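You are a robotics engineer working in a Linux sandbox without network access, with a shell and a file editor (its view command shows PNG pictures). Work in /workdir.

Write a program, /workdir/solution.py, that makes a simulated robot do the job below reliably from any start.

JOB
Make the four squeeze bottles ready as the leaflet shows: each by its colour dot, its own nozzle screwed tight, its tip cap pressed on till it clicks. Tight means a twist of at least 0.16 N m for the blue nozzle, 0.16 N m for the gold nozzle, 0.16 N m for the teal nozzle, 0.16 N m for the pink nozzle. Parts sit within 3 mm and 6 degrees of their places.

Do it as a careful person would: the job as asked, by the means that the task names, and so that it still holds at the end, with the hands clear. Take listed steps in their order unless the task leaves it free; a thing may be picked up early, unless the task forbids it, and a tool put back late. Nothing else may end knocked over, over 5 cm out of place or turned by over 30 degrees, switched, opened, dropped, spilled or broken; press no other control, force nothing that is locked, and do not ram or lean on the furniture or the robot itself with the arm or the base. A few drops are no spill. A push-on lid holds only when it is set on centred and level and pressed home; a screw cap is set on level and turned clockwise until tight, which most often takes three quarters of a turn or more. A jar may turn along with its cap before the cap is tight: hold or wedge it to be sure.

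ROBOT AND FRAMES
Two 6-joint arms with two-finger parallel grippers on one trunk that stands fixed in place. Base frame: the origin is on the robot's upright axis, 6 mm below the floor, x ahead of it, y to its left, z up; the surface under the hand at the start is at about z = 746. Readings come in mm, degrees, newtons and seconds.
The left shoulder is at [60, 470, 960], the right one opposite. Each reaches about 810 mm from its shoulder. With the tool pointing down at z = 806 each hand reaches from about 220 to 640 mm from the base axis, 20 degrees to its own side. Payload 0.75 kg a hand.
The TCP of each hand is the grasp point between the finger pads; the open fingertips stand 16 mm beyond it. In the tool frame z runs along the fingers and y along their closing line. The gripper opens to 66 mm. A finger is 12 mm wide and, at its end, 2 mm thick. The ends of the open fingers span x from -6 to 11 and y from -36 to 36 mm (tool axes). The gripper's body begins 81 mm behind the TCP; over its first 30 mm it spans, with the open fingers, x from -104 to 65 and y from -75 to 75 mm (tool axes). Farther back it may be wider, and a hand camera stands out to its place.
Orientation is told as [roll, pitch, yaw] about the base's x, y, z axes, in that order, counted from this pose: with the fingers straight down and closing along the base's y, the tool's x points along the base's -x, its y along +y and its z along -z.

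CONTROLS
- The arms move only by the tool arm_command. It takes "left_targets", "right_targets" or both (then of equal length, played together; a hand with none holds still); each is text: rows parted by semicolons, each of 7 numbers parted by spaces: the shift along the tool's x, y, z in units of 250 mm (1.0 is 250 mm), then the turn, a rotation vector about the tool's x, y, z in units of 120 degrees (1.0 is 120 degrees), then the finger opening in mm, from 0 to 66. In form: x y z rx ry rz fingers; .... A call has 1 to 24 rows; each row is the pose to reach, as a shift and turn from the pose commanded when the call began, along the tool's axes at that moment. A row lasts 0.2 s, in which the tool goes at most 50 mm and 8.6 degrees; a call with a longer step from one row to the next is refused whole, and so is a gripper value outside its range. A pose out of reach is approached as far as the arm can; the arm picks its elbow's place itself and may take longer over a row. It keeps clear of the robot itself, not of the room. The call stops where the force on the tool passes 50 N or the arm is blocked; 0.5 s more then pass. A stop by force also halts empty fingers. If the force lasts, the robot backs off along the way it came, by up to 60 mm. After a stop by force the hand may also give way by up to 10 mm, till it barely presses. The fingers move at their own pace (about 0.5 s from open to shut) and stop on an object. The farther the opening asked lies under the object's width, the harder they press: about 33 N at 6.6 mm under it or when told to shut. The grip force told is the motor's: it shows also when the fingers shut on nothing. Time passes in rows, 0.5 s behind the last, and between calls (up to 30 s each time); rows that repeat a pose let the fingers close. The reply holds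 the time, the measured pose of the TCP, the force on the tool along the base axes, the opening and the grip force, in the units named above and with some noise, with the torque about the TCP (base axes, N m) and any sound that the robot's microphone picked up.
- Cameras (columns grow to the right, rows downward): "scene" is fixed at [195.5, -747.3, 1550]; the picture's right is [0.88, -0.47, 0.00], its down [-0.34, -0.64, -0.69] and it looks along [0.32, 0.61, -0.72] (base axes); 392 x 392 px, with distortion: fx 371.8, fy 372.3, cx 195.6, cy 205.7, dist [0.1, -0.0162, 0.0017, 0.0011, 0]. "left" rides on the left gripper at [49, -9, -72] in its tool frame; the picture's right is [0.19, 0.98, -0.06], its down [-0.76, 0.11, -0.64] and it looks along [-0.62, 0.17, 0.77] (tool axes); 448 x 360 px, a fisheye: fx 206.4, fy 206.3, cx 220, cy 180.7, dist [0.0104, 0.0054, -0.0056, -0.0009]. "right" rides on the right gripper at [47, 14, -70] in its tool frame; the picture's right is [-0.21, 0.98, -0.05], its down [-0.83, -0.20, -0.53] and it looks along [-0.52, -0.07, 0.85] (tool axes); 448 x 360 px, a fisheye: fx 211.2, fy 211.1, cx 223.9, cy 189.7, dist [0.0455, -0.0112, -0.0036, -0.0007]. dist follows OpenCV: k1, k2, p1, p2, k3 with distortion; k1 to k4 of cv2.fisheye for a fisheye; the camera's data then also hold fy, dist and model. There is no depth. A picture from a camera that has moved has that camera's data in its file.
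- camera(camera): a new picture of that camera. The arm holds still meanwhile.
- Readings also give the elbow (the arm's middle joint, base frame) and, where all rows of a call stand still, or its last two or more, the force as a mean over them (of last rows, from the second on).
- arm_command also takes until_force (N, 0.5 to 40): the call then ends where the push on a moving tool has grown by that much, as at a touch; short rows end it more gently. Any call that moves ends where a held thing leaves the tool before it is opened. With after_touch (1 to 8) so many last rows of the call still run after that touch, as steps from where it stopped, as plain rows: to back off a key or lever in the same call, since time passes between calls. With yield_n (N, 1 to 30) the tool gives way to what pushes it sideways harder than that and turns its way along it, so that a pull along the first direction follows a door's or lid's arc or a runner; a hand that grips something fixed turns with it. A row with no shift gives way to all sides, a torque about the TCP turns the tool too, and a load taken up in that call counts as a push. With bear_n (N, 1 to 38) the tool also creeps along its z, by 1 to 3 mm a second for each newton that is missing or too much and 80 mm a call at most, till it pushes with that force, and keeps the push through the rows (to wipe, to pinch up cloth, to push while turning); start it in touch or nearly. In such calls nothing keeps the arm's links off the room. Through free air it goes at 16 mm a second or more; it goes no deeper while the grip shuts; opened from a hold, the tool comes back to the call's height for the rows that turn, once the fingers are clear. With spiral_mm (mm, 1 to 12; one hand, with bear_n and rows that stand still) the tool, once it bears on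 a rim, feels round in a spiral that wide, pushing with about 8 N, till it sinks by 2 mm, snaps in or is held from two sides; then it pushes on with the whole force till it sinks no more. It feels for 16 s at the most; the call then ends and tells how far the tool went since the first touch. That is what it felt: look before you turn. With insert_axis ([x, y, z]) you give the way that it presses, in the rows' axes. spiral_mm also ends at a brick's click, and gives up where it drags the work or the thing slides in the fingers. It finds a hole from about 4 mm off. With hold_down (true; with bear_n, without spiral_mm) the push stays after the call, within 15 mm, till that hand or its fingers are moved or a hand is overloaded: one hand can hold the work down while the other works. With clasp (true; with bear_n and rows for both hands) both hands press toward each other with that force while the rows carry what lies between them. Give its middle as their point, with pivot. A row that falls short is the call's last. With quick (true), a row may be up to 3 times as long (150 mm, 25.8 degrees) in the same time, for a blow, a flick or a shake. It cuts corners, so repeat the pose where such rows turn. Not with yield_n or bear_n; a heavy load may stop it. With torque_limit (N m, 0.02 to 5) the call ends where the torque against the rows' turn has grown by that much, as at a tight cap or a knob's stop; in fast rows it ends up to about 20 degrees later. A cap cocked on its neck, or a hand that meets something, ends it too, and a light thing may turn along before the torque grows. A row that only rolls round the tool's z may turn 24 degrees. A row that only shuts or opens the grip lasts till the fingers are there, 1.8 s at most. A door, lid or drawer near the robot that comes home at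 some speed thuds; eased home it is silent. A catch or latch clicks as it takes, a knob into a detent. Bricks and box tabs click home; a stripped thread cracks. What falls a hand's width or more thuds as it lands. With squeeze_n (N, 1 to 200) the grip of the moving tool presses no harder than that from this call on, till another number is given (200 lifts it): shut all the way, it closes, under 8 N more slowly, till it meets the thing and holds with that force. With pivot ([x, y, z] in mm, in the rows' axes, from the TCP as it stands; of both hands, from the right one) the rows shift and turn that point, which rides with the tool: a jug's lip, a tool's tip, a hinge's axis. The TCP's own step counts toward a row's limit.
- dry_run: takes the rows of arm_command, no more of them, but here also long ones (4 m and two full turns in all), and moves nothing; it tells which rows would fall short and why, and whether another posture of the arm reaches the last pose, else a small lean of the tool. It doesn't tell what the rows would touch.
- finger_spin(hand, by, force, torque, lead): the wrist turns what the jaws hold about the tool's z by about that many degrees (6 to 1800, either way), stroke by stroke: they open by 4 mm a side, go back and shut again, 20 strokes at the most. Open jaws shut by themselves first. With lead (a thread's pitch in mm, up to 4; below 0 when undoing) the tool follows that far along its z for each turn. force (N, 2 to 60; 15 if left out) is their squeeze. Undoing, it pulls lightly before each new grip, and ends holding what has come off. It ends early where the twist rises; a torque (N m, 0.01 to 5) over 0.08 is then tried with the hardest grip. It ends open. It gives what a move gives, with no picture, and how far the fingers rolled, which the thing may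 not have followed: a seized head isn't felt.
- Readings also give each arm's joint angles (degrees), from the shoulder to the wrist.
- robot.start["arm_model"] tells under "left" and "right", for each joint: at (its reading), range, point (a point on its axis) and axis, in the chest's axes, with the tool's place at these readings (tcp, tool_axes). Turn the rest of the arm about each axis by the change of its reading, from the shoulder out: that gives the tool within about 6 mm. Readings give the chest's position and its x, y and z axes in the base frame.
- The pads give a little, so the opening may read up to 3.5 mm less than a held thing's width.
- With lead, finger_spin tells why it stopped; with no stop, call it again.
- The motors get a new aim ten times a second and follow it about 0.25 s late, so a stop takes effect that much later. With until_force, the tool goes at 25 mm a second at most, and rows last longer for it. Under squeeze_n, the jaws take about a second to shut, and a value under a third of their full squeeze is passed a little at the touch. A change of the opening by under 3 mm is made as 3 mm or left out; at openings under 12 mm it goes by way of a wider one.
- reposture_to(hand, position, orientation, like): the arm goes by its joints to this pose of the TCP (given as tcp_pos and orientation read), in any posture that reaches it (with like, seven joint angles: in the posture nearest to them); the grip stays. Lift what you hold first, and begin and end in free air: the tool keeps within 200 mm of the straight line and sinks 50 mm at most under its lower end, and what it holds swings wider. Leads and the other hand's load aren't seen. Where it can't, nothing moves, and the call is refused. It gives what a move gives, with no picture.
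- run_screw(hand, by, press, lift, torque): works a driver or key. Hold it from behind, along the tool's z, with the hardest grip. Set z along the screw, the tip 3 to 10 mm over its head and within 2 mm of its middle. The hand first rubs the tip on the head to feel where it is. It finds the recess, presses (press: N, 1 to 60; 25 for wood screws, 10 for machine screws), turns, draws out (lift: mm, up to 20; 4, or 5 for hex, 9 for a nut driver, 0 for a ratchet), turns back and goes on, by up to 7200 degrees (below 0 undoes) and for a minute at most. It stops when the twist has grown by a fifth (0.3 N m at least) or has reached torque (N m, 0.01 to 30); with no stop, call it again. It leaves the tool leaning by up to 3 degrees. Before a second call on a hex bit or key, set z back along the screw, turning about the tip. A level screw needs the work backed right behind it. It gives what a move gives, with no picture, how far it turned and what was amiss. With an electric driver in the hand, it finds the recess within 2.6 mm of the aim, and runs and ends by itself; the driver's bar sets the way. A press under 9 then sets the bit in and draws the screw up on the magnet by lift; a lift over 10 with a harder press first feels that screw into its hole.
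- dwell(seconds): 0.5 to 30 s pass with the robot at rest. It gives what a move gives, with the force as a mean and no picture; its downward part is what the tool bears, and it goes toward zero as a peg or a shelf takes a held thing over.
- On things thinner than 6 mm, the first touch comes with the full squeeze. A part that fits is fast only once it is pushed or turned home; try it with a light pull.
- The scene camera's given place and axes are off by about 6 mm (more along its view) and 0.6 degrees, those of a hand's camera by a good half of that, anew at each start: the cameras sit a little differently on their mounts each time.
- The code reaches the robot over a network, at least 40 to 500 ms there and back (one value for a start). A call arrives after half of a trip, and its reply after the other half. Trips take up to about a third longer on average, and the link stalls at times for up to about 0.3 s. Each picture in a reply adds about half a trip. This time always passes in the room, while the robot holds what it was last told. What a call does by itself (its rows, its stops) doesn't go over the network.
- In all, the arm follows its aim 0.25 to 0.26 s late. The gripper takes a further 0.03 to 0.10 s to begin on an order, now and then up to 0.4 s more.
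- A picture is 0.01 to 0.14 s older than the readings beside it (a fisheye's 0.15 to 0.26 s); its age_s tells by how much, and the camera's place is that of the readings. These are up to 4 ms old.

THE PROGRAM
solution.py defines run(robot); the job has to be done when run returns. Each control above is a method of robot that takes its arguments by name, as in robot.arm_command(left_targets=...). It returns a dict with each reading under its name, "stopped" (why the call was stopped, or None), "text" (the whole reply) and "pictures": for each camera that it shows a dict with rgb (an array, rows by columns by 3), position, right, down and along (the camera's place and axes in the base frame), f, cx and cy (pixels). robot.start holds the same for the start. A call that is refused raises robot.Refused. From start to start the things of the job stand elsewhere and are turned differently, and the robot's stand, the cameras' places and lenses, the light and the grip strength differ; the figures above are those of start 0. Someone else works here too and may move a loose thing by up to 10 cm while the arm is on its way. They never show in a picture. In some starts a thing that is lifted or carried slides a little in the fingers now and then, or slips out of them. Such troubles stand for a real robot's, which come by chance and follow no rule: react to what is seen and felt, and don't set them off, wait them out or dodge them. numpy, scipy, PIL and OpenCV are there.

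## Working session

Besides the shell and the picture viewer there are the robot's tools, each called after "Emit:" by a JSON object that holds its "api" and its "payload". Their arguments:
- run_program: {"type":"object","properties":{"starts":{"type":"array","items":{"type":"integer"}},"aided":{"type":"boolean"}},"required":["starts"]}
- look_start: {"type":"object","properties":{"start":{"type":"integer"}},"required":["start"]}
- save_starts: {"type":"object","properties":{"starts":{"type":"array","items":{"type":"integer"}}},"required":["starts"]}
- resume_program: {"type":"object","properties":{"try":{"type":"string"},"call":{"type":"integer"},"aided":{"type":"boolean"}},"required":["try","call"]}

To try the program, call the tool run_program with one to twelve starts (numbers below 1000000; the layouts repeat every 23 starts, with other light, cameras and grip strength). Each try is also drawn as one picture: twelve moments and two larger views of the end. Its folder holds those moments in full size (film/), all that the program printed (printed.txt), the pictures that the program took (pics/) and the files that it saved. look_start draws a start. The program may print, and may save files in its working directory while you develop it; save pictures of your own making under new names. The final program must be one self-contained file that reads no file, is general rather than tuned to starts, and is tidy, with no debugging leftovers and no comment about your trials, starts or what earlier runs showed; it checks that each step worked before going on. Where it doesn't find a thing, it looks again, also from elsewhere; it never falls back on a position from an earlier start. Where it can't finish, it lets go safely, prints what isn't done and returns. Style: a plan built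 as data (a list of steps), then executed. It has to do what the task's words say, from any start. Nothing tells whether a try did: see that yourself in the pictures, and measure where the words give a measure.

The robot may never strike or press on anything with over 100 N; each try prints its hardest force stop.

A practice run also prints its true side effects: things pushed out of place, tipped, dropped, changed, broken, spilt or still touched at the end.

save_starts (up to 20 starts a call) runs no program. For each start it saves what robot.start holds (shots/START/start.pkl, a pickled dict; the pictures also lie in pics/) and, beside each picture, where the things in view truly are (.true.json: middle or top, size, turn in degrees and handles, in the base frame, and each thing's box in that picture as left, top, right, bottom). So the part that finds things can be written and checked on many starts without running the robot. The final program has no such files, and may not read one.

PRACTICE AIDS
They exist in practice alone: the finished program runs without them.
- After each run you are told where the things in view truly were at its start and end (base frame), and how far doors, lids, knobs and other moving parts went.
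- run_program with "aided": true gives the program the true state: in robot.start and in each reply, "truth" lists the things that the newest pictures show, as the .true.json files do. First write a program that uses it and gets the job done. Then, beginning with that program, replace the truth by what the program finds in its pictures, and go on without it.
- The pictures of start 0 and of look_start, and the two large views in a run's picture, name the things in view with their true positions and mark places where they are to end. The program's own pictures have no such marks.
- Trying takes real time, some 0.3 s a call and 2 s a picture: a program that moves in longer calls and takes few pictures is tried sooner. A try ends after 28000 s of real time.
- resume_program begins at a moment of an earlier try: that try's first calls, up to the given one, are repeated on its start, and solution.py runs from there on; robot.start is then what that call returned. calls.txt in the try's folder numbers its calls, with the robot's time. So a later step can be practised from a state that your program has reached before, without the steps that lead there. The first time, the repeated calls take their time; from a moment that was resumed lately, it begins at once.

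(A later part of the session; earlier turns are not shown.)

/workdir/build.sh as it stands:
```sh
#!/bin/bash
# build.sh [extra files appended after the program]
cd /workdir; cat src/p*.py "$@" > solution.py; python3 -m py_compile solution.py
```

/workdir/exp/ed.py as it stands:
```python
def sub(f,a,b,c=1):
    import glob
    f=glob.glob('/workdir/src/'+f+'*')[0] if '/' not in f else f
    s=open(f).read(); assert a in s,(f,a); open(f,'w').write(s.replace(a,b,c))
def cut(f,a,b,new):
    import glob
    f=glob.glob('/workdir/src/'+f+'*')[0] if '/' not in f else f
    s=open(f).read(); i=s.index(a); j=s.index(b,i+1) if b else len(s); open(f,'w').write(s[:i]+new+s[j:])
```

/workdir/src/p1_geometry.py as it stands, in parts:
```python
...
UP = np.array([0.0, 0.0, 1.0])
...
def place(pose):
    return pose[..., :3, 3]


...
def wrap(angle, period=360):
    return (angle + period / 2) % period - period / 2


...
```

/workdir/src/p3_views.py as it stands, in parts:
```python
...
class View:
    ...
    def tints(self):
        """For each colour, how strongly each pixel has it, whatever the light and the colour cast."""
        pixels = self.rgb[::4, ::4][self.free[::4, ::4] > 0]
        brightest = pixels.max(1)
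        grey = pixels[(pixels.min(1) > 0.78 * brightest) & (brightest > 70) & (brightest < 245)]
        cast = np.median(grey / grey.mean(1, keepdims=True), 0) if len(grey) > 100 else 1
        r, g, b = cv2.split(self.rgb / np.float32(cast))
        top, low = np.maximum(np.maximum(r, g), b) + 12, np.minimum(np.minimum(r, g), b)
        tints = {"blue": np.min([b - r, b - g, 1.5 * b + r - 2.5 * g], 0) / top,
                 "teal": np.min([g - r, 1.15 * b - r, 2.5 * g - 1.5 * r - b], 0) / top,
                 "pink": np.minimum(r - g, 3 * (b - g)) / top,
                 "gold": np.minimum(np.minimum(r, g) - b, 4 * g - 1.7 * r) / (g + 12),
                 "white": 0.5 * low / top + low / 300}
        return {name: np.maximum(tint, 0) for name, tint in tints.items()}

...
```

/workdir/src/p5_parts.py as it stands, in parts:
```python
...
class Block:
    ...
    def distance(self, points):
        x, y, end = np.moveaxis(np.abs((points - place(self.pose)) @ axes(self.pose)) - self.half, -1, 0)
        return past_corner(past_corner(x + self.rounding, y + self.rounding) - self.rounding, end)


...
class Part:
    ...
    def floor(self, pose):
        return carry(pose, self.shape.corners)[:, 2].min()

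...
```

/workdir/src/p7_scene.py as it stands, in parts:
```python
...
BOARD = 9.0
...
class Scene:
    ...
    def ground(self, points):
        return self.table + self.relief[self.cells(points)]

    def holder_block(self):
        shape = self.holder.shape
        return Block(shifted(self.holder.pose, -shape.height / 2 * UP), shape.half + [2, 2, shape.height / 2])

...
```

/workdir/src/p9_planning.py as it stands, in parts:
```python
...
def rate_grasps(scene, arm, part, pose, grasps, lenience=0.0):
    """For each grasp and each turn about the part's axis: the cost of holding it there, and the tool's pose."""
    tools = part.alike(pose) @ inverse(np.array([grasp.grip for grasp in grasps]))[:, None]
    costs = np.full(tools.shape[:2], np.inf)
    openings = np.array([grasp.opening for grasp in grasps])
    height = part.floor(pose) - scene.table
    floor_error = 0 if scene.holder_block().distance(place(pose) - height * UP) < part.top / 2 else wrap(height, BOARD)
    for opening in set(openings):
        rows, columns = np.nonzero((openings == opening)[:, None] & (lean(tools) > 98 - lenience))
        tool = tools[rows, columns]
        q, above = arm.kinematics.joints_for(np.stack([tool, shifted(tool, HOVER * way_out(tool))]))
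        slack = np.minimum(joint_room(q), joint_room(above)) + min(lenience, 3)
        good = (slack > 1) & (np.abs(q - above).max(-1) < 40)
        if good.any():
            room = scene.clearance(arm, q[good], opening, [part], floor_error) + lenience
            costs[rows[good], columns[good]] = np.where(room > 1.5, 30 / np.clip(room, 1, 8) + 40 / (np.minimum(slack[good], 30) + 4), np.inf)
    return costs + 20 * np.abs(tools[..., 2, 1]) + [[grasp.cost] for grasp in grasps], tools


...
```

```bash
cd /workdir; cat src/p7_scene.py
```

```text
# ------------------------------------------------------------------------------------------------
# What is known about the table and the things on it
# ------------------------------------------------------------------------------------------------

BOARD = 9.0
MAP_CORNER, MAP_CELL, MAP_SIZE = np.array([150, -750]), 3, (250, 500)
ROBOT_BLOCKS = [Block(frame([-20, 0, 770]), np.array([202, 592, 66])),
                Block(frame([60, 470, 900]), np.array([80, 80, 90]), 80),
                Block(frame([60, -470, 900]), np.array([80, 80, 90]), 80)]


def stereo_points(view, other):
    """The corners seen in two views from nearby places, in space."""
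    greys = [cv2.cvtColor(each.raw, cv2.COLOR_RGB2GRAY) for each in (view, other)]
    greys = [cv2.addWeighted(grey, 1.5, cv2.GaussianBlur(grey, (0, 0), 8), -1.5, 128) for grey in greys]
    corners = cv2.goodFeaturesToTrack(greys[0], 600, 0.02, 4, mask=cv2.erode(view.free, np.ones((13, 13))))
    if corners is None:
        return np.zeros((0, 3))
    rays = view.rays(corners[:, 0])
    guess = other.project(place(view.pose) + 450 * rays).astype(np.float32).reshape(-1, 1, 2)
    moved, tracked, _ = cv2.calcOpticalFlowPyrLK(*greys, corners, guess, winSize=(11, 11), maxLevel=2,
                                                 flags=cv2.OPTFLOW_USE_INITIAL_FLOW)
    second, base = other.rays(moved[:, 0]), place(other.pose) - place(view.pose)
    normal = np.cross(rays, second)
    depth = np.sum(np.cross(base, second) * normal, 1) / (norm(normal) ** 2 + 1e-12)
    return (place(view.pose) + depth[:, None] * rays)[(tracked[:, 0] > 0) & (np.abs(unit(normal) @ base) < 4) & (depth > 100)]


def find_leaflet(points, table):
    """A block for the printed sheet that leans back on its stand, from points in space; None if there is none."""
    points = points[(np.abs(points - [800, 0, table + 175]) < [350, 650, 135]).all(1)]
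    best = (25, None)
    for rotation in about("z", np.arange(-60, 60.0))[:, None] @ about("y", np.arange(10, 45, 2)):
        for depths, each in zip(rotation[..., 0] @ points.T, rotation):
            counts, _ = np.histogram(depths, np.arange(-700, 1400, 5))
            counts = counts[1:] + counts[:-1]
            if counts.max() > best[0]:
                best = (counts.max(), each, 5 * counts.argmax() - 695)
    if best[1] is None:
        return None
    _, rotation, depth = best
    local = points @ rotation
    local = local[np.abs(local[:, 0] - depth) < 8]
    local = local[(norm(local[:, None] - local) < 100).sum(1) > len(local) / 25]
    depth = np.median(local[:, 0])
    low = np.array([depth, local[:, 1].min() - 30, (table - depth * rotation[2, 0]) / rotation[2, 2]])
    high = np.array([depth + 120, local[:, 1].max() + 30, local[:, 2].max() + 30])
    return Block(frame(rotation @ (low + high) / 2, rotation), (high - low) / 2)


class FilledHolder:
    """The holder's top face and the solid that stands in it, as one shape."""

    def __init__(self, top, solid):
        self.top, self.solid = top, solid

    def outline(self, eye):
        *border, kinds = self.top.outline(eye)
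        shown = np.all([piece.met_at(eye, border[0]) > 1 for piece in self.solid.pieces], 0)
        return [np.concatenate([own[shown], other]) for own, other in zip((*border, -1 - kinds), self.solid.outline(eye))]

    def edge_signal(self, view, lines, kinds):
        return np.where(kinds[:, None] < 0, self.top.edge_signal(view, lines, -1 - kinds),
                        self.solid.edge_signal(view, lines, np.maximum(kinds, 0)))


class Scene:
    def __init__(self, arms):
        self.arms = arms
        self.holder = Calibration([arm.kinematics for arm in arms])
        self.parts, self.leaflet = {}, None
        self.dots = COLOURS                        # in their order along the holder
        self.relief = np.full(MAP_SIZE, 115.0)     # until the parts are found, a bottle may stand anywhere
        self.flat = np.zeros(MAP_SIZE)
        self.sides = np.array([-450.0, 450.0])     # far out to either side, where no part has been seen, furniture may stand

    @property
    def table(self):
        return self.holder.table

    @staticmethod
    def cells(points):
        index = np.clip(np.round((points[..., :2] - MAP_CORNER) / MAP_CELL), 0, np.subtract(MAP_SIZE, 1)).astype(int)
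        return index[..., 0], index[..., 1]

    def ground(self, points):
        return self.table + self.relief[self.cells(points)]

    def holder_block(self):
        shape = self.holder.shape
        return Block(shifted(self.holder.pose, -shape.height / 2 * UP), shape.half + [2, 2, shape.height / 2])

    def stack(self, colour):
        """The seated parts of a colour, from the bottle up."""
        return [self.parts[kind, colour] for kind in KINDS if self.parts[kind, colour].seated]

    def seat(self, part):
        """The part's pose in its place."""
        pocket = self.holder.shape.pockets[self.dots.index(part.colour)]
        return self.holder.pose @ frame(pocket + (part.SEAT * part.scale - part.sunk) * UP)

    def dot(self, colour):
        return carry(self.holder.pose, self.holder.shape.dots)[self.dots.index(colour)]

    def blocks(self, without=()):
        held = [arm.load for arm in self.arms]
        blocks = [piece.block(part.pose) for part in self.parts.values() for piece in part.shape.pieces
                  if part.pose is not None and part not in without and part not in held]
        if self.holder.pose is not None and self.holder not in without:
            blocks.append(self.holder_block())
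        blocks += [Block(frame([880, side + 400 * np.sign(side), 1000]), np.array([400, 400, 600])) for side in self.sides]
        return blocks + ROBOT_BLOCKS + ([self.leaflet] if self.leaflet else [])

    def clearance(self, arm, q, opening, without=(), floor_error=0.0, laden=False, other_parked=True):
        """How far the hand stays from everything, up to 40 mm, for each row of joints."""
        centres, radii = arm.balls(q, opening)
        if laden and arm.load:
            balls = arm.load.balls()
            centres = np.concatenate([centres, carry(arm.kinematics.true_pose(q) @ arm.grip, balls[:, :3])], 1)
            radii = np.r_[radii, balls[:, 3]]
        above = centres[..., 2] - radii - self.ground(centres) - floor_error
        room = np.minimum((above + 8 * ((above > 0) & (radii == 0))).min(1), 40)     # fingers may graze the table
        hands = [other.block(other.home if other_parked else other.joints) for other in self.arms if other is not arm]
        middle = centres.mean(1)
        spread = (norm(centres - middle[:, None]) + radii).max(1)
        for block in self.blocks(without) + hands:
            near = block.distance(middle) - spread < room
            low = (centres[near, :, 2] - radii < block.cloud()[:, 2].max() + 40).any(0)
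            room[near] = np.minimum(room[near], (block.distance(centres[near][:, low]) - radii[low]).min(1, initial=40))
        return room

    def map_ground(self, views):
        """Tells the wooden boards from the grey table, and notes how far each spot is from a step."""
        spots = grid(*[corner + MAP_CELL * np.arange(size) for corner, size in zip(MAP_CORNER, MAP_SIZE)], [self.table + BOARD])
        spots = spots.reshape(*MAP_SIZE, 3)
        votes, weights = np.zeros(MAP_SIZE), np.zeros(MAP_SIZE)
        for view in views:
            weight = view.sees(spots, view.without(block.cloud(5) for block in self.blocks())) * (300 / norm(spots - place(view.pose))) ** 4
            votes += weight * np.sign(sample(view.tints["gold"], view.project(spots)) - 0.1)
            weights += weight
        wood = cv2.morphologyEx((votes > 0).astype(np.uint8), cv2.MORPH_OPEN, np.ones((7, 7)))
        wood = cv2.morphologyEx(wood, cv2.MORPH_CLOSE, np.ones((11, 11)))
        boards = np.zeros(MAP_SIZE, np.uint8)
        for contour in cv2.findContours(wood, cv2.RETR_EXTERNAL, cv2.CHAIN_APPROX_SIMPLE)[0]:
            if cv2.contourArea(contour) * MAP_CELL ** 2 > 100 ** 2:
                fill(boards, cv2.boxPoints(cv2.minAreaRect(contour)))
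        self.relief = BOARD * boards
        even = (cv2.morphologyEx(boards, cv2.MORPH_GRADIENT, np.ones((3, 3))) == 0) & (cv2.dilate(weights, np.ones((15, 15))) > 0.1)
        self.flat = MAP_CELL * cv2.distanceTransform(even.astype(np.uint8), cv2.DIST_L2, 5)

    def read_dots(self, views):
        dots = carry(self.holder.pose, self.holder.shape.dots)
        votes = {colour: sum(view.sees(dots) * sample(view.tints[colour], view.project(dots)) for view in views) for colour in COLOURS}
        self.dots = max(itertools.permutations(COLOURS), key=lambda order: sum(votes[colour][k] for k, colour in enumerate(order)))

    def solid(self, parts, pose):
        """Parts that are on their seats as one shape in the pose's frame, among what stands around them."""
        back = inverse(pose)
        own, around = [], [Piece(carry(back, self.holder_block().cloud()), "wood")]
        for colour in COLOURS:
            stack = self.stack(colour)
            for part in stack:
                shown = part.shape.pieces if part is stack[-1] else part.shape.pieces[:-1]
                (own if part in parts else around).extend(Piece(carry(back @ part.pose, piece.corners), piece.colour) for piece in shown)
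        return Solid(own, around)

    def past_loads(self, view):
        """The pixels that neither the fingers nor what they hold cover."""
        return view.without(carry(arm.load.pose, 1.1 * arm.load.shape.corners) for arm in self.arms if arm.load)

    def fit_holder(self, views, play, guess):
        seated = [part for part in self.parts.values() if part.seated]
        shape = FilledHolder(self.holder.shape, self.solid(seated, self.holder.pose)) if seated else self.holder.shape
        return fit_shape(shape, guess, views, [play, play, 0.5, 0.1, 0.1, 0.4 * play], (8, 5, 3, 2, 1.5), [self.past_loads(view) for view in views])

    def track_holder(self, views, play, guess=None):
        """Follows the holder and what stands in it from where it was, or from a guess; gives the fit."""
        holder = self.holder
        fit = self.fit_holder(views, play, holder.pose if guess is None else guess)
        if fit.sure:
            holder.pose = frame([*place(fit.pose)[:2], holder.pose[2, 3]], about("z", heading(fit.pose[:3, 0])))
        for part in self.parts.values():
            if part.seated:
                part.pose = self.seat(part)
        return fit

    def fit_stack(self, colour, view, play, lift=0):
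        """Fits the seated parts of a colour, in the frame of the top one, to one view."""
        stack = self.stack(colour)
        pose = stack[-1].pose
        return fit_shape(self.solid(stack, pose), shifted(pose, lift), [view], view.across(place(pose), play, 0.05), (6, 4, 2, 1.5), [self.past_loads(view)])

    def sight_stack(self, colour, view):
        """Follows the holder in a close view; gives how far off its seat that view shows the top of the colour's stack."""
        holder, stack = self.track_holder([view], 1.5), self.stack(colour)
        fit = self.fit_stack(colour, view, 1) if stack else None
        if stack and fit.quality > 0.32 and (fit.sure or not holder.refuted):
            return place(fit.pose) - place(stack[-1].pose)
        if holder.refuted or stack and (fit.refuted or not holder.sure):
            raise Setback(f"the {colour} pocket is not where it was")
        return np.zeros(3)

    def holder_leads(self, views):
        """The holder's last pose, and those suggested by patches that lie as far apart as the dots of their colours."""
        dots, guesses = self.holder.shape.dots, [self.holder.pose]
        for view in views:
            spots = [[view.on_level(middle, self.holder.pose[2, 3]) for _, middle in view.patches[colour]] for colour in self.dots]
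            for i, j in itertools.combinations(range(4), 2):
                for a, b in itertools.product(spots[i], spots[j]):
                    guess = frame(a, about("z", heading(b - a))) @ frame(-dots[i])
                    changes = gap(guess, np.array(guesses))
                    if abs(norm(b - a) - norm(dots[j] - dots[i])) < 4 and norm(changes[0]) < 170 and norm(changes).min() > 3:
                        guesses.append(guess)
        return guesses

    def open_to(self, view, spot, without):
        """The pixels in which nothing known stands in front of the spot."""
        eye = place(view.pose)
        clouds = [carry(part.pose, piece.corners) for part in self.parts.values() for piece in part.shape.pieces
                  if part not in without and part.pose is not None and norm(place(part.pose) - eye) < norm(spot - eye)]
        if self.holder_block().distance(np.linspace(eye, spot, 20)).argmin() < 19:
            clouds.append(self.holder_block().cloud(5))
        return view.without(clouds)

    def strayed(self, views):
        """The loose parts that the views show to have left their places."""
        for part in self.parts.values():
            if part.pose is not None and not part.seated:
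                spot = place(part.pose)
                near = [view for view in views if norm(place(view.pose) - spot) < 200 + 8 * part.radius]
                if near and fit_shape(part.shape, part.pose, near, [3, 3, 2, 4, 4, 10], (6, 4, 2, 1.5),
                                      [self.open_to(view, spot, [part]) for view in near]).refuted:
                    yield part

    def may_lie(self, part, pose):
        """Whether the part can rest there: on the table, on a board, on the holder or askew on its seat."""
        if norm(place(pose) - self.dot(part.colour)) < 14:     # the dot itself looks much like a cap
            return False
        on_holder = self.holder_block().distance(carry(pose, part.shape.corners)).min() < 6
        return (-12 < part.floor(pose) - self.table < (self.holder.shape.height if on_holder else BOARD) + 8
                or norm(place(pose) - place(self.seat(part))) < part.radius + part.ENTRY / 2)

    def perches(self, part):
        """Poses in which the part sits askew on its seat, as a list of one lead; empty if the seat is not there yet."""
        ways = about("z", np.arange(0, 360, 60))
        poses = nudged(self.seat(part), np.c_[0.45 * part.radius * ways[..., 0] + part.ENTRY / 3 * UP, 18 * ways[..., 1]])
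        return [poses] if len(self.stack(part.colour)) == KINDS.index(type(part)) else []

    def fit_loose(self, part, views, guesses):
        """The best fit from any of the guesses to the nearest views that show the place; None if there is no likely one."""
        spot = place(guesses[0])
        nearest = sorted((view for view in views if view.sees(spot[None])[0]), key=lambda view: norm(place(view.pose) - spot))
        masks = {view: self.open_to(view, spot, [part]) for view in nearest[:8]}
        used = [view for view in masks if view.sees(spot[None], masks[view])[0]][:4]
        fits = [fit_shape(part.shape, guess, used, [8, 8, 5, 12, 12, 20], (8, 5, 3, 2, 1.5), [masks[view] for view in used])
                for guess in guesses if len(used) > 1]
        return max((fit for fit in fits if fit.quality > 0.2 and self.may_lie(part, fit.pose)), key=lambda fit: fit.hits, default=None)

    def search(self, part, views, allowed=lambda spot: True):
        """Notes where the views show a part that is thought loose, or that they do not; tells whether they do."""
        holder, block = self.holder, self.holder_block()
        alike = [carry(other.pose, 1.1 * other.shape.corners) for other in self.parts.values()
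                 if other.colour == part.colour and other is not part and other.pose is not None]
        alike += [self.leaflet.cloud(7)[:49]] if self.leaflet else []
        on_table = leads(part, views, [view.without(alike + [block.cloud(5)]) for view in views], self.table + BOARD / 2,
                         lambda spot: 170 < spot[0] < 880 and abs(spot[1]) < 750 and allowed(spot))
        on_holder = leads(part, views, [view.without(alike) for view in views], holder.pose[2, 3],
                          lambda spot: block.distance(spot) < part.top and allowed(spot))
        guesses = [distinct(likely, 4) for likely in on_table[:8] + on_holder[:3]] + self.perches(part)
        fits = sorted(filter(None, (self.fit_loose(part, views, each) for each in guesses)), key=lambda fit: -fit.quality)[:2]
        fits = [self.fit_loose(part, views, part.variants(fit.pose)) for fit in fits if fit.quality > fits[0].quality - 0.2]
        fits = [fit for fit in fits if fit and fit.quality > 0.42]
        part.pose = part.at_rest(max(fits, key=lambda fit: fit.quality).pose) if fits else None
        if fits and lean(part.pose) < 6 and norm(gap(part.pose, self.seat(part))[:3] / [3, 3, 8]) < 1:
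            part.pose, part.seated = self.seat(part), True
        if fits and part.pose[0, 3] > 350:
            self.sides = np.array([min(self.sides[0], part.pose[1, 3] - 130), max(self.sides[1], part.pose[1, 3] + 130)])
        return bool(fits)
```

```bash
cd /workdir/exp; python3 - <<'E'
exec(open('ed.py').read())
sub('p3','"pink": np.minimum(r - g, 3 * (b - g)) / top,','"pink": np.minimum(r - g, 0.6 * r + 3 * b - 3.6 * g) / top,')
sub('p9','''    height = part.floor(pose) - scene.table
    floor_error = 0 if scene.holder_block().distance(place(pose) - height * UP) < part.top / 2 else wrap(height, BOARD)
''','''    over_holder = scene.holder_block().distance(place(pose) - (part.floor(pose) - scene.table) * UP) < part.top / 2
    floor_error = 0 if over_holder else part.floor(pose) - scene.ground(place(pose))
    floor_error -= BOARD * np.round(floor_error / (BOARD + 3))     # near a board's edge, the map may be off by its thickness
''')
E
cd /workdir; ./build.sh; cd exp; cat n309.py; timeout 500 python3 n309.py 2>&1 | tail -20; cat it.py
```

```text
exec(open('/workdir/exp/lib.py').read())
S,R=scout('068_start309',1790); sc=S.scene; p=sc.parts[Nozzle,'teal']; a=S.arms[1]
print(place(p.pose),p.pose[:3,2],sc.leaflet.distance(place(p.pose)),sc.table)
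for len_ in (0,2,4.5,7):
    c,T=rate_grasps(sc,a,p,p.pose,p.grasps,len_); print(len_,[(i,int(x)) for i,x in enumerate(c.min(1)) if x<np.inf])
o=[]
for i,g in enumerate(p.grasps):
    t=T[i][lean(T[i])>93]
    if not len(t): continue
    q,ab=a.kinematics.joints_for(np.stack([t,shifted(t,HOVER*way_out(t))])); s=np.minimum(joint_room(q),joint_room(ab)); ok=s>-12
    if ok.any():
        r=sc.clearance(a,q[ok],g.opening,[p],wrap(p.floor(p.pose)-sc.table,BOARD)); k=np.argmax(np.minimum(s[ok]+2,r+3)); o.append((min(s[ok][k]+2,r[k]+3),i,g.width,s[ok][k],r[k],180-lean(t[ok][k]),t[ok][k][2,1],q[ok][k].round(),ab[ok][k].round()))
for x in sorted(o,key=lambda x:-x[0])[:8]: print(np.array(x[:7]),*x[7:])
print(a.stops)
[ 672.91 -206.66  752.31] [0.84 0.54 0.  ] 69.61352981320606 734.0905429810362
0 [(1, 6), (2, 8), (26, 7), (27, 6), (28, 10)]
2 [(1, 6), (2, 7), (26, 6), (27, 6), (28, 9)]
4.5 [(1, 6), (2, 7), (3, 11), (25, 13), (26, 6), (27, 5), (28, 8)]
7 [(0, 14), (1, 6), (2, 7), (3, 11), (25, 13), (26, 6), (27, 5), (28, 8)]
[-0.38 28.   28.24  0.79 -3.38 50.    0.  ] [ 20.  56.  74.  83.  13. -91.] [ 20.  50.  75.  61.  14. -68.]
[-0.59  3.   28.24 -1.98 -3.59 20.    0.  ] [ 22.  70.  31.   5.  63. 168.] [ 22.  66.  30.   5.  68. 169.]
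[-0.7   1.   28.24 10.67 -3.7  40.    0.  ] [ 20.  57.  66.  24.  23. 149.] [ 20.  51.  67.  20.  27. 154.]
[-0.77 27.   28.24 11.12 -3.77 40.    0.  ] [ 20.  57.  65.  23.  23. -30.] [ 20.  52.  66.  19.  27. -26.]
[-0.79  2.   28.24  3.7  -3.79 30.    0.  ] [ 21.  61.  53.  10.  40. 163.] [ 21.  56.  54.   9.  45. 164.]
[-0.84 26.   28.24  6.92 -3.84 30.    0.  ] [ 21.  61.  52.  10.  41. -17.] [ 21.  56.  52.   9.  46. -15.]
[-2.26 25.   28.24 -4.26 -3.63 20.    0.  ] [ 22.  72.  27.   5.  65. -12.] [ 22.  68.  26.   4.  70. -11.]
[ -9.86   0.    28.24   0.76 -12.86  50.     0.  ] [20. 56. 74. 87. 13. 86.] [ 20.  50.  76.  64.  14. 109.]
(array([-120. ,  -70. ,   20. , -174.5,    2. , -174.5]), array([174.5,  69.5, 177.5, 174.5, 125.5, 174.5]))
exec(open('/workdir/exp/lib.py').read())
run,n,name=sys.argv[1],int(sys.argv[2]),sys.argv[3]; S,R=scout(run,n); sc=S.scene; p=[p for p in sc.parts.values() if str(p)==name][0]; t=time.time()
I=Itinerary(sc,p); a,g,T=I.how_to_take(); print(I.lenience,a.side,[x is g for x in p.grasps].index(True),g.width,a.kinematics.joints_for(T),lean(T),T[2,1]); a.grip=g.grip; a.load=p; ok,T=I.where_to(a,g.width); print(ok,place(T),lean(T),lean(T@g.grip),time.time()-t)
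```

```bash
cd /workdir; cat src/p8_looking.py src/p6_arm.py
```

```text
# ------------------------------------------------------------------------------------------------
# Getting about and looking
# ------------------------------------------------------------------------------------------------

class Scout:
    """Takes the hands safely to where they are wanted, and keeps the scene up to date through their cameras."""

    def __init__(self, robot):
        self.arms = [Arm(robot, side) for side in HANDS]
        self.scene = Scene(self.arms)

    def route(self, arm, goal):
        """Joint waypoints to the goal, raised at either end and drawn in on the way as far as it takes to stay clear."""
        start, best = arm.joints, (-np.inf, None)
        raised = np.array([[0, -lift, 0, 0, 0, 0] for lift in (0, 6, 12, 20, 32, 48)])
        drawn_in = [np.r_[(start[0] + goal[0]) / 2 - arm.outward * inward, arm.home[1:]] for inward in (0, 12, 25)]
        ways = [[start + raised[a], goal + raised[b], goal] for a, b in sorted(itertools.product(range(len(raised)), repeat=2), key=sum)]
        ways += [[start + lift, via, goal + lift, goal] for via in drawn_in for lift in raised]
        for way in ways:
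            path = np.vstack([np.linspace(a, b, int(joint_travel(a, b) / 1.5) + 2) for a, b in zip([start] + way, way)])
            room = self.scene.clearance(arm, path, arm.opening, laden=True, other_parked=False)
            needed = np.minimum(np.minimum(room[0] + joint_travel(path, start), room[-1] + joint_travel(path, goal)) - 2, 25)
            margin = min((room - needed).min(), joint_room(path).min() - min(joint_room(path[[0, -1]]).min(), 0) + 3)
            if margin >= 0:
                return way
            if room.min() > min(room[0] - 2, room[-1] - 2, 0) and margin > max(best[0], -25):
                best = (margin, way)
        if best[1] is None:
            raise NoWay(f"there is no clear way for the {arm.side} arm")
        return best[1]

    def go(self, arm, goal):
        """Takes one arm to the joints, after parking the other."""
        for other in self.arms:
            if other is not arm and joint_travel(other.joints, other.home) > 5:
                other.swing(self.route(other, other.home))
        arm.swing(self.route(arm, goal))

    def look_from(self, arm, q):
        """A list of the one picture from the joints; empty if there is no clear way there."""
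        try:
            self.go(arm, q)
        except NoWay:
            return []
        return [arm.look()]

    def viewpoints(self, arm, points, distance, without):
        """Joints from which the camera has all the points in sight, with the camera's offset from them for each."""
        spot, sample_view = points.mean(0), View(arm.picture, arm.kinematics, arm.joints, arm.opening)
        azimuth, tilt, roll, away = grid(range(0, 360, 30), (8, 22, 36, 50, 62), range(0, 360, 45), distance * np.array([1, 1.35, 1.9])).T
        poses = arm.facing(spot, away, tool_axes(azimuth, tilt, roll))
        q = arm.kinematics.joints_for(poses)
        good = (joint_room(q) > 4) & sample_view.sees(carry(sample_view.tool @ inverse(poses), points)).all(1)
        q, offsets = q[good], place(poses[good] @ arm.kinematics.true_mount()) - spot
        sight = spot + np.linspace(0.1, 1, 14)[:, None, None] * offsets
        good = np.min([block.distance(sight) for block in self.scene.blocks(without)], (0, 1)) > 6
        good &= self.scene.clearance(arm, q, arm.opening, laden=True) > 20
        return q[good], offsets[good]

    def overview(self, arm, offset=0):
        """Pictures from high up of all of the table that the arm gets over."""
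        views = []
        for x, y in [(300, 560), (480, 560), (660, 560), (660, 380), (480, 380), (280, 380), (280, 190), (480, 190),
                     (660, 190), (620, 0), (520, -130), (450, 0), (290, 0)]:
            spot = np.array([x + offset, (y + offset) * arm.outward, self.scene.table])
            rotations = tool_axes(heading(spot - arm.kinematics.shoulder), np.arange(-6, 66, 3))
            q = arm.kinematics.joints_for(np.concatenate([arm.facing(spot, away, rotations) for away in (290, 360, 430)]))
            q = q[joint_room(q) > 8]
            q = q[self.scene.clearance(arm, q, arm.opening) > 30]
            if len(q):
                views += self.look_from(arm, q[0])
        return views

    def look_ahead(self, arm):
        """Pairs of pictures of the far side of the table."""
        views = []
        for y in (300, 240, 180, 120):
            views += self.look_from(arm, arm.kinematics.joints_for(frame([450, y * arm.outward, 1000], tool_axes(-35 * arm.outward, 56))))
        return views

    def sight_holder(self, views):
        holder = self.scene.holder
        for view in views:
            view.locate()
            fit = search_holder(view, holder.shape, holder.table + holder.shape.height)
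            if fit:
                holder.add(view, fit)

    def calibrate(self, arm, count=8):
        """Looks at the holder in postures that differ as much as can be."""
        holder, views = self.scene.holder, []
        q, offsets = self.viewpoints(arm, carry(holder.pose, holder.shape.half * grid(np.linspace(-1, 1, 7), [-1, 1], [0])), 220, [holder])
        novelty = np.full(len(q), 200.0)
        chosen = []
        while len(chosen) < min(count, len(q)):
            chosen.append(q[np.argmax(novelty / norm(offsets))])
            novelty = np.minimum(novelty, norm((q - chosen[-1]) * [2, 1, 1, 1, 1, 0.5]))
        while chosen:
            newest = self.look_from(arm, chosen.pop(joint_travel(np.array(chosen), arm.joints).argmin()))
            self.sight_holder(newest)
            views += newest
        return views

    def place_leaflet(self, series):
        points = []
        for views in series:
            for view in views:
                view.locate()
            points += [stereo_points(*pair) for pair in zip(views, views[1:])]
        self.scene.leaflet = find_leaflet(np.vstack(points), self.scene.table)

    def survey(self):
        """Calibrates both arms and finds the holder, the leaflet, the boards and the parts."""
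        scene, ahead, views = self.scene, [], []
        for arm in self.arms:
            ahead.append(self.look_ahead(arm))
            views += self.overview(arm)
        self.sight_holder(sum(ahead, views))
        if scene.holder.pose is None:
            raise Setback("the holder is not to be seen")
        self.place_leaflet(ahead)
        for arm in self.arms[::-1]:
            views += self.calibrate(arm)
            self.place_leaflet(ahead)
        if not scene.holder.well_seen:
            raise Setback("the holder has not been seen often enough to calibrate the arms")
        for view in views:
            view.locate()
        scene.read_dots(views)
        scene.parts = {(kind, colour): kind(colour, scene.holder.shape.scale) for kind in KINDS for colour in COLOURS}
        for part in 2 * list(scene.parts.values()):
            scene.search(part, views)
        for arm in self.arms:
            missing = [part for part in scene.parts.values() if part.pose is None]
            views += self.overview(arm, 70) if missing else []
            for part in missing:
                scene.search(part, views)
        scene.map_ground(views)

    def close_views(self, arm, points, distance, without, count=3, slant=0):
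        """Pictures of the points from well apart directions, if possible that far off the vertical."""
        q, offsets = self.viewpoints(arm, points, distance, without)
        merit = 3 * np.minimum(np.degrees(np.arccos(unit(offsets)[:, 2])) - slant, 0) - 45 * norm(offsets) / distance
        views, apart = [], np.full(len(q), 55.0)
        for _ in range(min(count + 4, len(q))):
            if len(views) < count:
                chosen = np.argmax(merit + apart - joint_travel(q, arm.joints) / 5)
                views += self.look_from(arm, q[chosen])
                apart = np.minimum(apart, np.degrees(norm(unit(offsets) - unit(offsets[chosen]))))
                merit[chosen] = -np.inf
        return views

    def free_arms(self, spot):
        """The arms that hold nothing, the nearest to the spot first."""
        if all(arm.load for arm in self.arms):
            raise Setback("no hand is free")
        return sorted((arm for arm in self.arms if not arm.load), key=lambda arm: norm(arm.kinematics.shoulder - spot))

    def look_around(self, spot, without):
        """Ever more views: from round the spot, then of the whole table."""
        arms = self.free_arms(spot)
        views = self.close_views(arms[0], spot + grid([-45, 45], [-45, 45], [0]), 260, without, 4)
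        yield views
        for arm in arms:
            views = views + self.overview(arm)
            yield views

    def find_holder(self):
        scene = self.scene
        for views in self.look_around(place(scene.holder.pose), [scene.holder, *(part for part in scene.parts.values() if part.seated)]):
            views = sorted(views, key=lambda view: norm(place(view.pose) - place(scene.holder.pose)))[:6]
            if views and any(scene.track_holder(views, 8, guess).sure for guess in scene.holder_leads(views)):
                return
        raise Setback("the holder is not to be seen")

    def find(self, part, spot):
        """Looks for a loose part whose place is not known."""
        part.pose = None
        if not any(self.scene.search(part, views) for views in self.look_around(spot, [self.scene.holder, *self.scene.stack(part.colour)])):
            raise Setback(f"the {part} is not to be seen")

    def inspect(self, part):
        """Has a close look at the part and its neighbours, and follows those that have been moved."""
        for _ in range(3):
            spot = place(part.pose)
            views = self.close_views(self.free_arms(spot)[0], carry(part.pose, part.shape.corners[::5]), 90 + 1.1 * (part.top - part.foot), [part])
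            if not self.scene.search(part, views, lambda other: norm(other - spot) < 180):
                self.find(part, spot)
            elif norm(place(part.pose) - spot) < 20:
                break
        for other in self.scene.strayed(views):
            self.find(other, place(other.pose))

    def review(self, arm, part):
        """Looks whether the part is on its seat."""
        scene = self.scene
        for again in (False, True):
            if again:
                part.seated = False
                self.find_holder()
            part.pose, part.seated = scene.seat(part), True
            points = place(part.pose) + grid([-20, 20], [-20, 20], [scene.holder.pose[2, 3] + 30 - part.pose[2, 3], part.top])
            views = self.close_views(arm, points, 150, [scene.holder, *scene.stack(part.colour)], 2, 30)
            if not views:
                raise Setback(f"there is no way to see the {part}'s place")
            if scene.track_holder(views, 3).sure:
                break
        fit = fit_shape(scene.solid([part], part.pose), part.pose, views, [1, 1, 2, 0.1, 0.1, 1], (6, 4, 2, 1.5))
        if fit.quality < 0.3 or norm(gap(fit.pose, part.pose)[:2]) > 4:
            part.pose, part.seated = None, False
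        return part.seated

    def confirm(self, part, arm=None):
        if not self.review(arm or self.free_arms(place(self.scene.seat(part)))[0], part):
            raise Setback(f"the {part} has not stayed in its place")


# ------------------------------------------------------------------------------------------------
# Moving an arm
# ------------------------------------------------------------------------------------------------

WIDE_OPEN = 66.0
LIGHT_GRIP, FULL_GRIP = 17, 200
JOINT_LOW = np.array([-110, -60, 30, -168, 12, -168])
JOINT_HIGH = np.array([110, 68, 165, 168, 122, 168])

# Balls (x, y, z, radius; tool axes) that cover the gripper's rail, camera, bracket, motor and wrist.
GRIPPER_BALLS = np.vstack([grid([-15, 5], np.linspace(-65, 65, 10), [-87], [15]),
                           grid([25, 40, 55], [-13, 0, 13], [-83], [14]),
                           grid([-50, -66, -82, -98], [-10, 10], [-112], [19]),
                           grid([-50, -75, -95], [0], [-125], [24]),
                           grid([0], [0], [-125, -150, -175, -200], [40])])


def joint_room(q):
    """How far the joints are inside the range that is used, the bracket clear of the forearm; else negative."""
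    forearm = -(about("y", q[..., 4]) @ about("z", q[..., 5]))[..., 2, :]
    bracket = np.degrees(np.arccos(forearm @ [-0.8, 0, 0.59])) - 28
    return np.nan_to_num(np.minimum(np.minimum(q - JOINT_LOW, JOINT_HIGH - q).min(-1), bracket), nan=-999)


def joint_travel(q, other):
    return norm((q - other) * [1, 1, 0.7, 0.5, 0.5, 0.3])


class Arm:
    """One arm. Each joint lags its aim by a sag and a dead band, which the aims sent make up for."""

    IDLE_BAND = np.array([0.17, 0.36, 0.34, 0.18, 0.21, 0.19])
    LOAD_BAND = np.array([0, 0.8, 0.08, 0, 0, 0])
    LOAD_SAG = np.array([0, 1.42, 0.36, 0.49, 0.13, 0])
    LEARNING_RATE = np.array([0.15, 0.2, 0.1, 0.06, 0.06, 0.06])
    STIFFNESS = np.array([2.0, 4.6, 5.0, 1.0, 1.5, 0.2])     # N m per degree

    def __init__(self, robot, side):
        self.robot, self.side, self.reply = robot, side, robot.start
        model = robot.start["arm_model"][side]
        shoulder = np.add(robot.start["chest position"], model["point"][1])
        low, high = np.delete(model["range"], 2, 0).T     # the third of the listed joints is fixed
        self.stops = np.maximum(low + 0.5, JOINT_LOW - 10), high - 0.5
        self.picture = robot.start["pictures"][side]
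        self.kinematics = Kinematics(shoulder, inverse(self.read_pose) @ camera_pose(self.picture))
        self.outward = np.sign(shoulder[1])
        self.aim = self.joints
        self.extra_sag, self.extra_band = np.zeros(6), np.zeros(6)
        self.asked_opening, self.sounds = WIDE_OPEN, ""
        self.home = self.kinematics.read_joints(frame([330, shoulder[1], 1020], tool_axes(0, 0)))
        self.load, self.grip = None, None      # the part in the hand, and its pose in the tool's frame

    def reading(self, name):
        return np.array(self.reply[f"{self.side}_{name}"], float)

    @property
    def read_pose(self):
        rotation = Rotation.from_euler("xyz", self.reading("orientation"), degrees=True).as_matrix()
        return frame(self.reading("tcp_pos"), rotation @ about("y", 180))

    @property
    def joints(self):
        return self.kinematics.read_joints(self.read_pose)

    @property
    def pose(self):
        return self.kinematics.true_pose(self.joints)

    @property
    def opening(self):
        return float(self.reading("grip_width"))

    @property
    def clicked(self):
        return "snap" in self.sounds or "click" in self.sounds

    def height_over(self, target):
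        return self.pose[2, 3] - target[2, 3]

    def look(self):
        reply = self.robot.camera(camera=self.side)
        self.picture = reply["pictures"][self.side]
        self.sounds += str(reply.get("heard") or "")
        return View(self.picture, self.kinematics, self.joints, self.opening)

    def balls(self, q, opening):
        """Centres and radii of balls that cover fingers, gripper and forearm, for each row of joints."""
        fingers = np.vstack([finger_rings(opening, side, FINGER_LEVELS).reshape(-1, 3) for side in (-1, 1)])
        forearm = carry(self.kinematics.links(q)[1], grid([0], [0], [-40, -80, -120, -160]))
        centres = np.concatenate([carry(self.kinematics.true_pose(q), np.vstack([fingers, GRIPPER_BALLS[:, :3]])), forearm], 1)
        return centres, np.r_[np.zeros(len(fingers)), GRIPPER_BALLS[:, 3], np.full(4, 36)]

    def block(self, q):
        return Block(self.kinematics.true_pose(q) @ frame([-22, 0, -110]), np.array([92, 78, 130]))

    def facing(self, spot, distance, rotation):
        """The tool pose that has the spot in the open part of the camera's picture."""
        ahead = place(self.kinematics.true_mount()) + np.multiply.outer(distance, [-0.12, 0, 0.99])
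        return frame(spot - (rotation @ ahead[..., None])[..., 0], rotation)

    def take_reply(self, reply):
        self.reply = reply
        self.sounds += str(reply.get("heard") or "")
        if reply["stopped"] or "out of reach" in reply["text"]:
            self.aim = self.joints
            raise Setback(reply["stopped"] or f"the {self.side} arm has fallen short")

    def between(self, waypoints, shift, angle):
        """Rows of joints from the first waypoint through the others, in which the tool takes steps up to that long."""
        rows = []
        for a, b in zip(waypoints, waypoints[1:]):
            poses = self.kinematics.read_pose(np.linspace(a, b, 21))
            change = gap(poses[1:], poses[:-1])
            rows.append(np.linspace(a, b, int(20 * max(norm(change[:, :3]).max() / shift, norm(change[:, 3:]).max() / angle)) + 2)[1:])
        return np.vstack(rows)

    def play(self, aims, **options):
        """Goes through the aims in rows, which count from the last aim and end a millimetre or two astray."""
        aims = self.between([self.aim, *aims], 48, 8.3)
        for batch in np.split(aims, range(24, len(aims), 24)):
            steps = inverse(self.kinematics.read_pose(self.aim)) @ self.kinematics.read_pose(batch)
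            rows = np.c_[place(steps) / 250, turn_vector(axes(steps)) / 120, np.full(len(steps), self.asked_opening)]
            targets = "; ".join(" ".join(f"{number:.6f}" for number in row) for row in rows)
            self.aim = batch[-1]
            self.take_reply(self.robot.arm_command(**{f"{self.side}_targets": targets}, **options))

    def aim_at(self, aim):
        """Gives the joints an aim near where they are, exactly."""
        aim = np.clip(aim, *self.stops)
        pose = self.kinematics.read_pose(aim)
        orientation = Rotation.from_matrix(axes(pose) @ about("y", 180)).as_euler("xyz", degrees=True)
        try:
            reply = self.robot.reposture_to(hand=self.side, position=place(pose).tolist(), orientation=orientation.tolist(),
                                            like=self.reading("joint angles").tolist())
        except self.robot.Refused:
            return self.play([aim])
        self.aim = aim
        self.take_reply(reply)

    def aims_for(self, q, ways):
        """The aims that bring the joints to q, each coming from below (1), from above (-1) or standing there (0)."""
        loads = self.kinematics.loads(q)
        return q + ways * (self.IDLE_BAND + self.LOAD_BAND * np.abs(loads) + self.extra_band) - self.LOAD_SAG * loads - self.extra_sag

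    def swing(self, waypoints):
        """Goes by the joints through the waypoints, slowing down at the end."""
        waypoints = np.vstack([self.joints, *waypoints])
        waypoints = waypoints[np.r_[True, True, joint_travel(waypoints[2:], waypoints[1:-1]) > 0]]
        path = np.vstack([self.joints, self.between(waypoints, *((30, 5) if self.load else (42, 7)))])
        path = np.insert(path, -1, (path[-2] + 2 * path[-1]) / 3, 0)
        aims = self.aims_for(path[1:], np.clip(np.diff(path, axis=0) / 0.06, -1, 1))
        for rows in np.array_split(np.arange(len(aims)), len(aims) // 23 + 1):
            self.ease_off()
            self.play(aims[rows])
            if norm(gap(self.read_pose, self.kinematics.read_pose(path[rows[-1] + 1])) / np.repeat([25, 6], 3)) > 1:
                raise Setback(f"the {self.side} arm has left its way")
        self.rest()

    def rest(self):
        self.take_reply(self.robot.dwell(seconds=0.5))

    def levers(self):
        """How far the tool rises, in metres, for a radian of each joint."""
        return (self.kinematics.read_pose(self.joints + 0.01 * np.eye(6)) - self.read_pose)[:, 2, 3] / np.radians(10)

    def step(self, q, bearing):
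        """A short, exact move, bearing down with that force; gives the way that each joint goes."""
        ways = np.clip((q - self.joints) / 0.04, -1, 1)
        self.aim_at(self.aims_for(q, ways) - bearing * self.levers() / self.STIFFNESS)
        return ways

    def trace(self, poses, leeway=0.7, bearing=0.0):
        """Follows closely spaced poses in steps, each as long as keeps the tool within the leeway of them."""
        path = self.kinematics.joints_for(poses)
        if joint_room(path).min() < -8 or np.abs(np.diff(np.vstack([self.joints, path]), axis=0)).max() > 40:
            raise Setback(f"the {self.side} arm cannot reach there")
        start = 0
        for end in range(2, len(poses)):
            straight = self.kinematics.true_pose(np.linspace(path[start], path[end], end - start + 1))
            if norm(place(straight) - place(poses[start:end + 1])).max() > leeway:
                start = end - 1
                self.step(path[start], bearing)
        return self.step(path[-1], bearing)

    def slide(self, target, free=True):
        """Goes straight to the target and comes to rest. Through free air this also updates sag and dead band."""
        ways = self.trace(nudged(self.pose, np.linspace(0, 1, 13)[:, None] * gap(target, self.pose)))
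        self.rest()
        if free:
            miss = self.LEARNING_RATE * np.clip(self.joints - self.kinematics.joints_for(target), -0.6, 0.6)
            self.extra_sag = np.clip(self.extra_sag + miss, -0.6, 0.6)
            self.extra_band = np.clip(self.extra_band - miss * ways, -0.9 * self.IDLE_BAND, 1.5 * self.IDLE_BAND)

    def settle(self, target, tolerance=0.6):
        """Homes in on the target."""
        for attempt in range(5):
            change = gap(target, self.pose)
            if norm(change[:3]) < tolerance + 0.15 * attempt and norm(change[3:]) < 1.0:
                return
            self.slide(target)

    def lower(self, target, contact):
        """Goes down on the target in steps, expecting to touch from that height on; gives the height reached."""
        steps = np.arange(0, self.height_over(target), 4) if contact == np.inf else contact + np.array([7, 2.5, -0.5, -3.5, -7, -12, -20, -30])
        for height in np.unique(np.maximum(steps, 0))[::-1]:
            self.slide(shifted(target, height * UP), free=height > contact)
            if height < contact and self.height_over(target) > height + 2.5:
                break
        return self.height_over(target)

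    def press(self, pushes, done):
        """Pushes down, with one force and sideways shift after the other, until done; then eases off."""
        line, levers, trim = self.pose, self.levers(), 0
        for force, shift in pushes:
            if done():
                break
            on_line = self.kinematics.joints_for(shifted(line, self.height_over(line) * UP + shift))
            trim += 0.7 * (on_line - self.joints)
            self.aim_at(self.aims_for(on_line, -np.clip(levers / 0.03, -1, 1)) + trim - force * levers / self.STIFFNESS)
            self.rest()
        self.ease_off()

    def ease_off(self):
        """Gives the arm the aim that just keeps it where it is."""
        self.aim_at(self.aims_for(self.joints, 0))

    def twist(self, samples=1):
        """The torque that the joints feel against a clockwise turn, their own friction included."""
        readings = [self.reading("ft_torque")[2]]
        while len(readings) < samples:
            self.rest()
            readings.append(self.reading("ft_torque")[2])
        return np.mean(readings)

    def set_fingers(self, opening, squeeze=FULL_GRIP):
        self.asked_opening = opening
        self.play([self.aim] * 2, squeeze_n=squeeze)
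```

```bash
cd /workdir; ./build.sh; cp solution.py exp/solution_069.py; grep -n -i -E "truth|pickle|open\(|debug|TEST|start [0-9]" solution.py; wc -l solution.py; df -h /workdir | tail -1; free -g | head -2; du -sh runs
```

```text
273:        brightest = pixels.max(1)
274:        grey = pixels[(pixels.min(1) > 0.78 * brightest) & (brightest > 70) & (brightest < 245)]
2109 solution.py
/dev/vda        252G  8.6G   73G  11% /
               total        used        free      shared  buff/cache   available
Mem:               3           0           2           0           1           3
5.4G	runs
```

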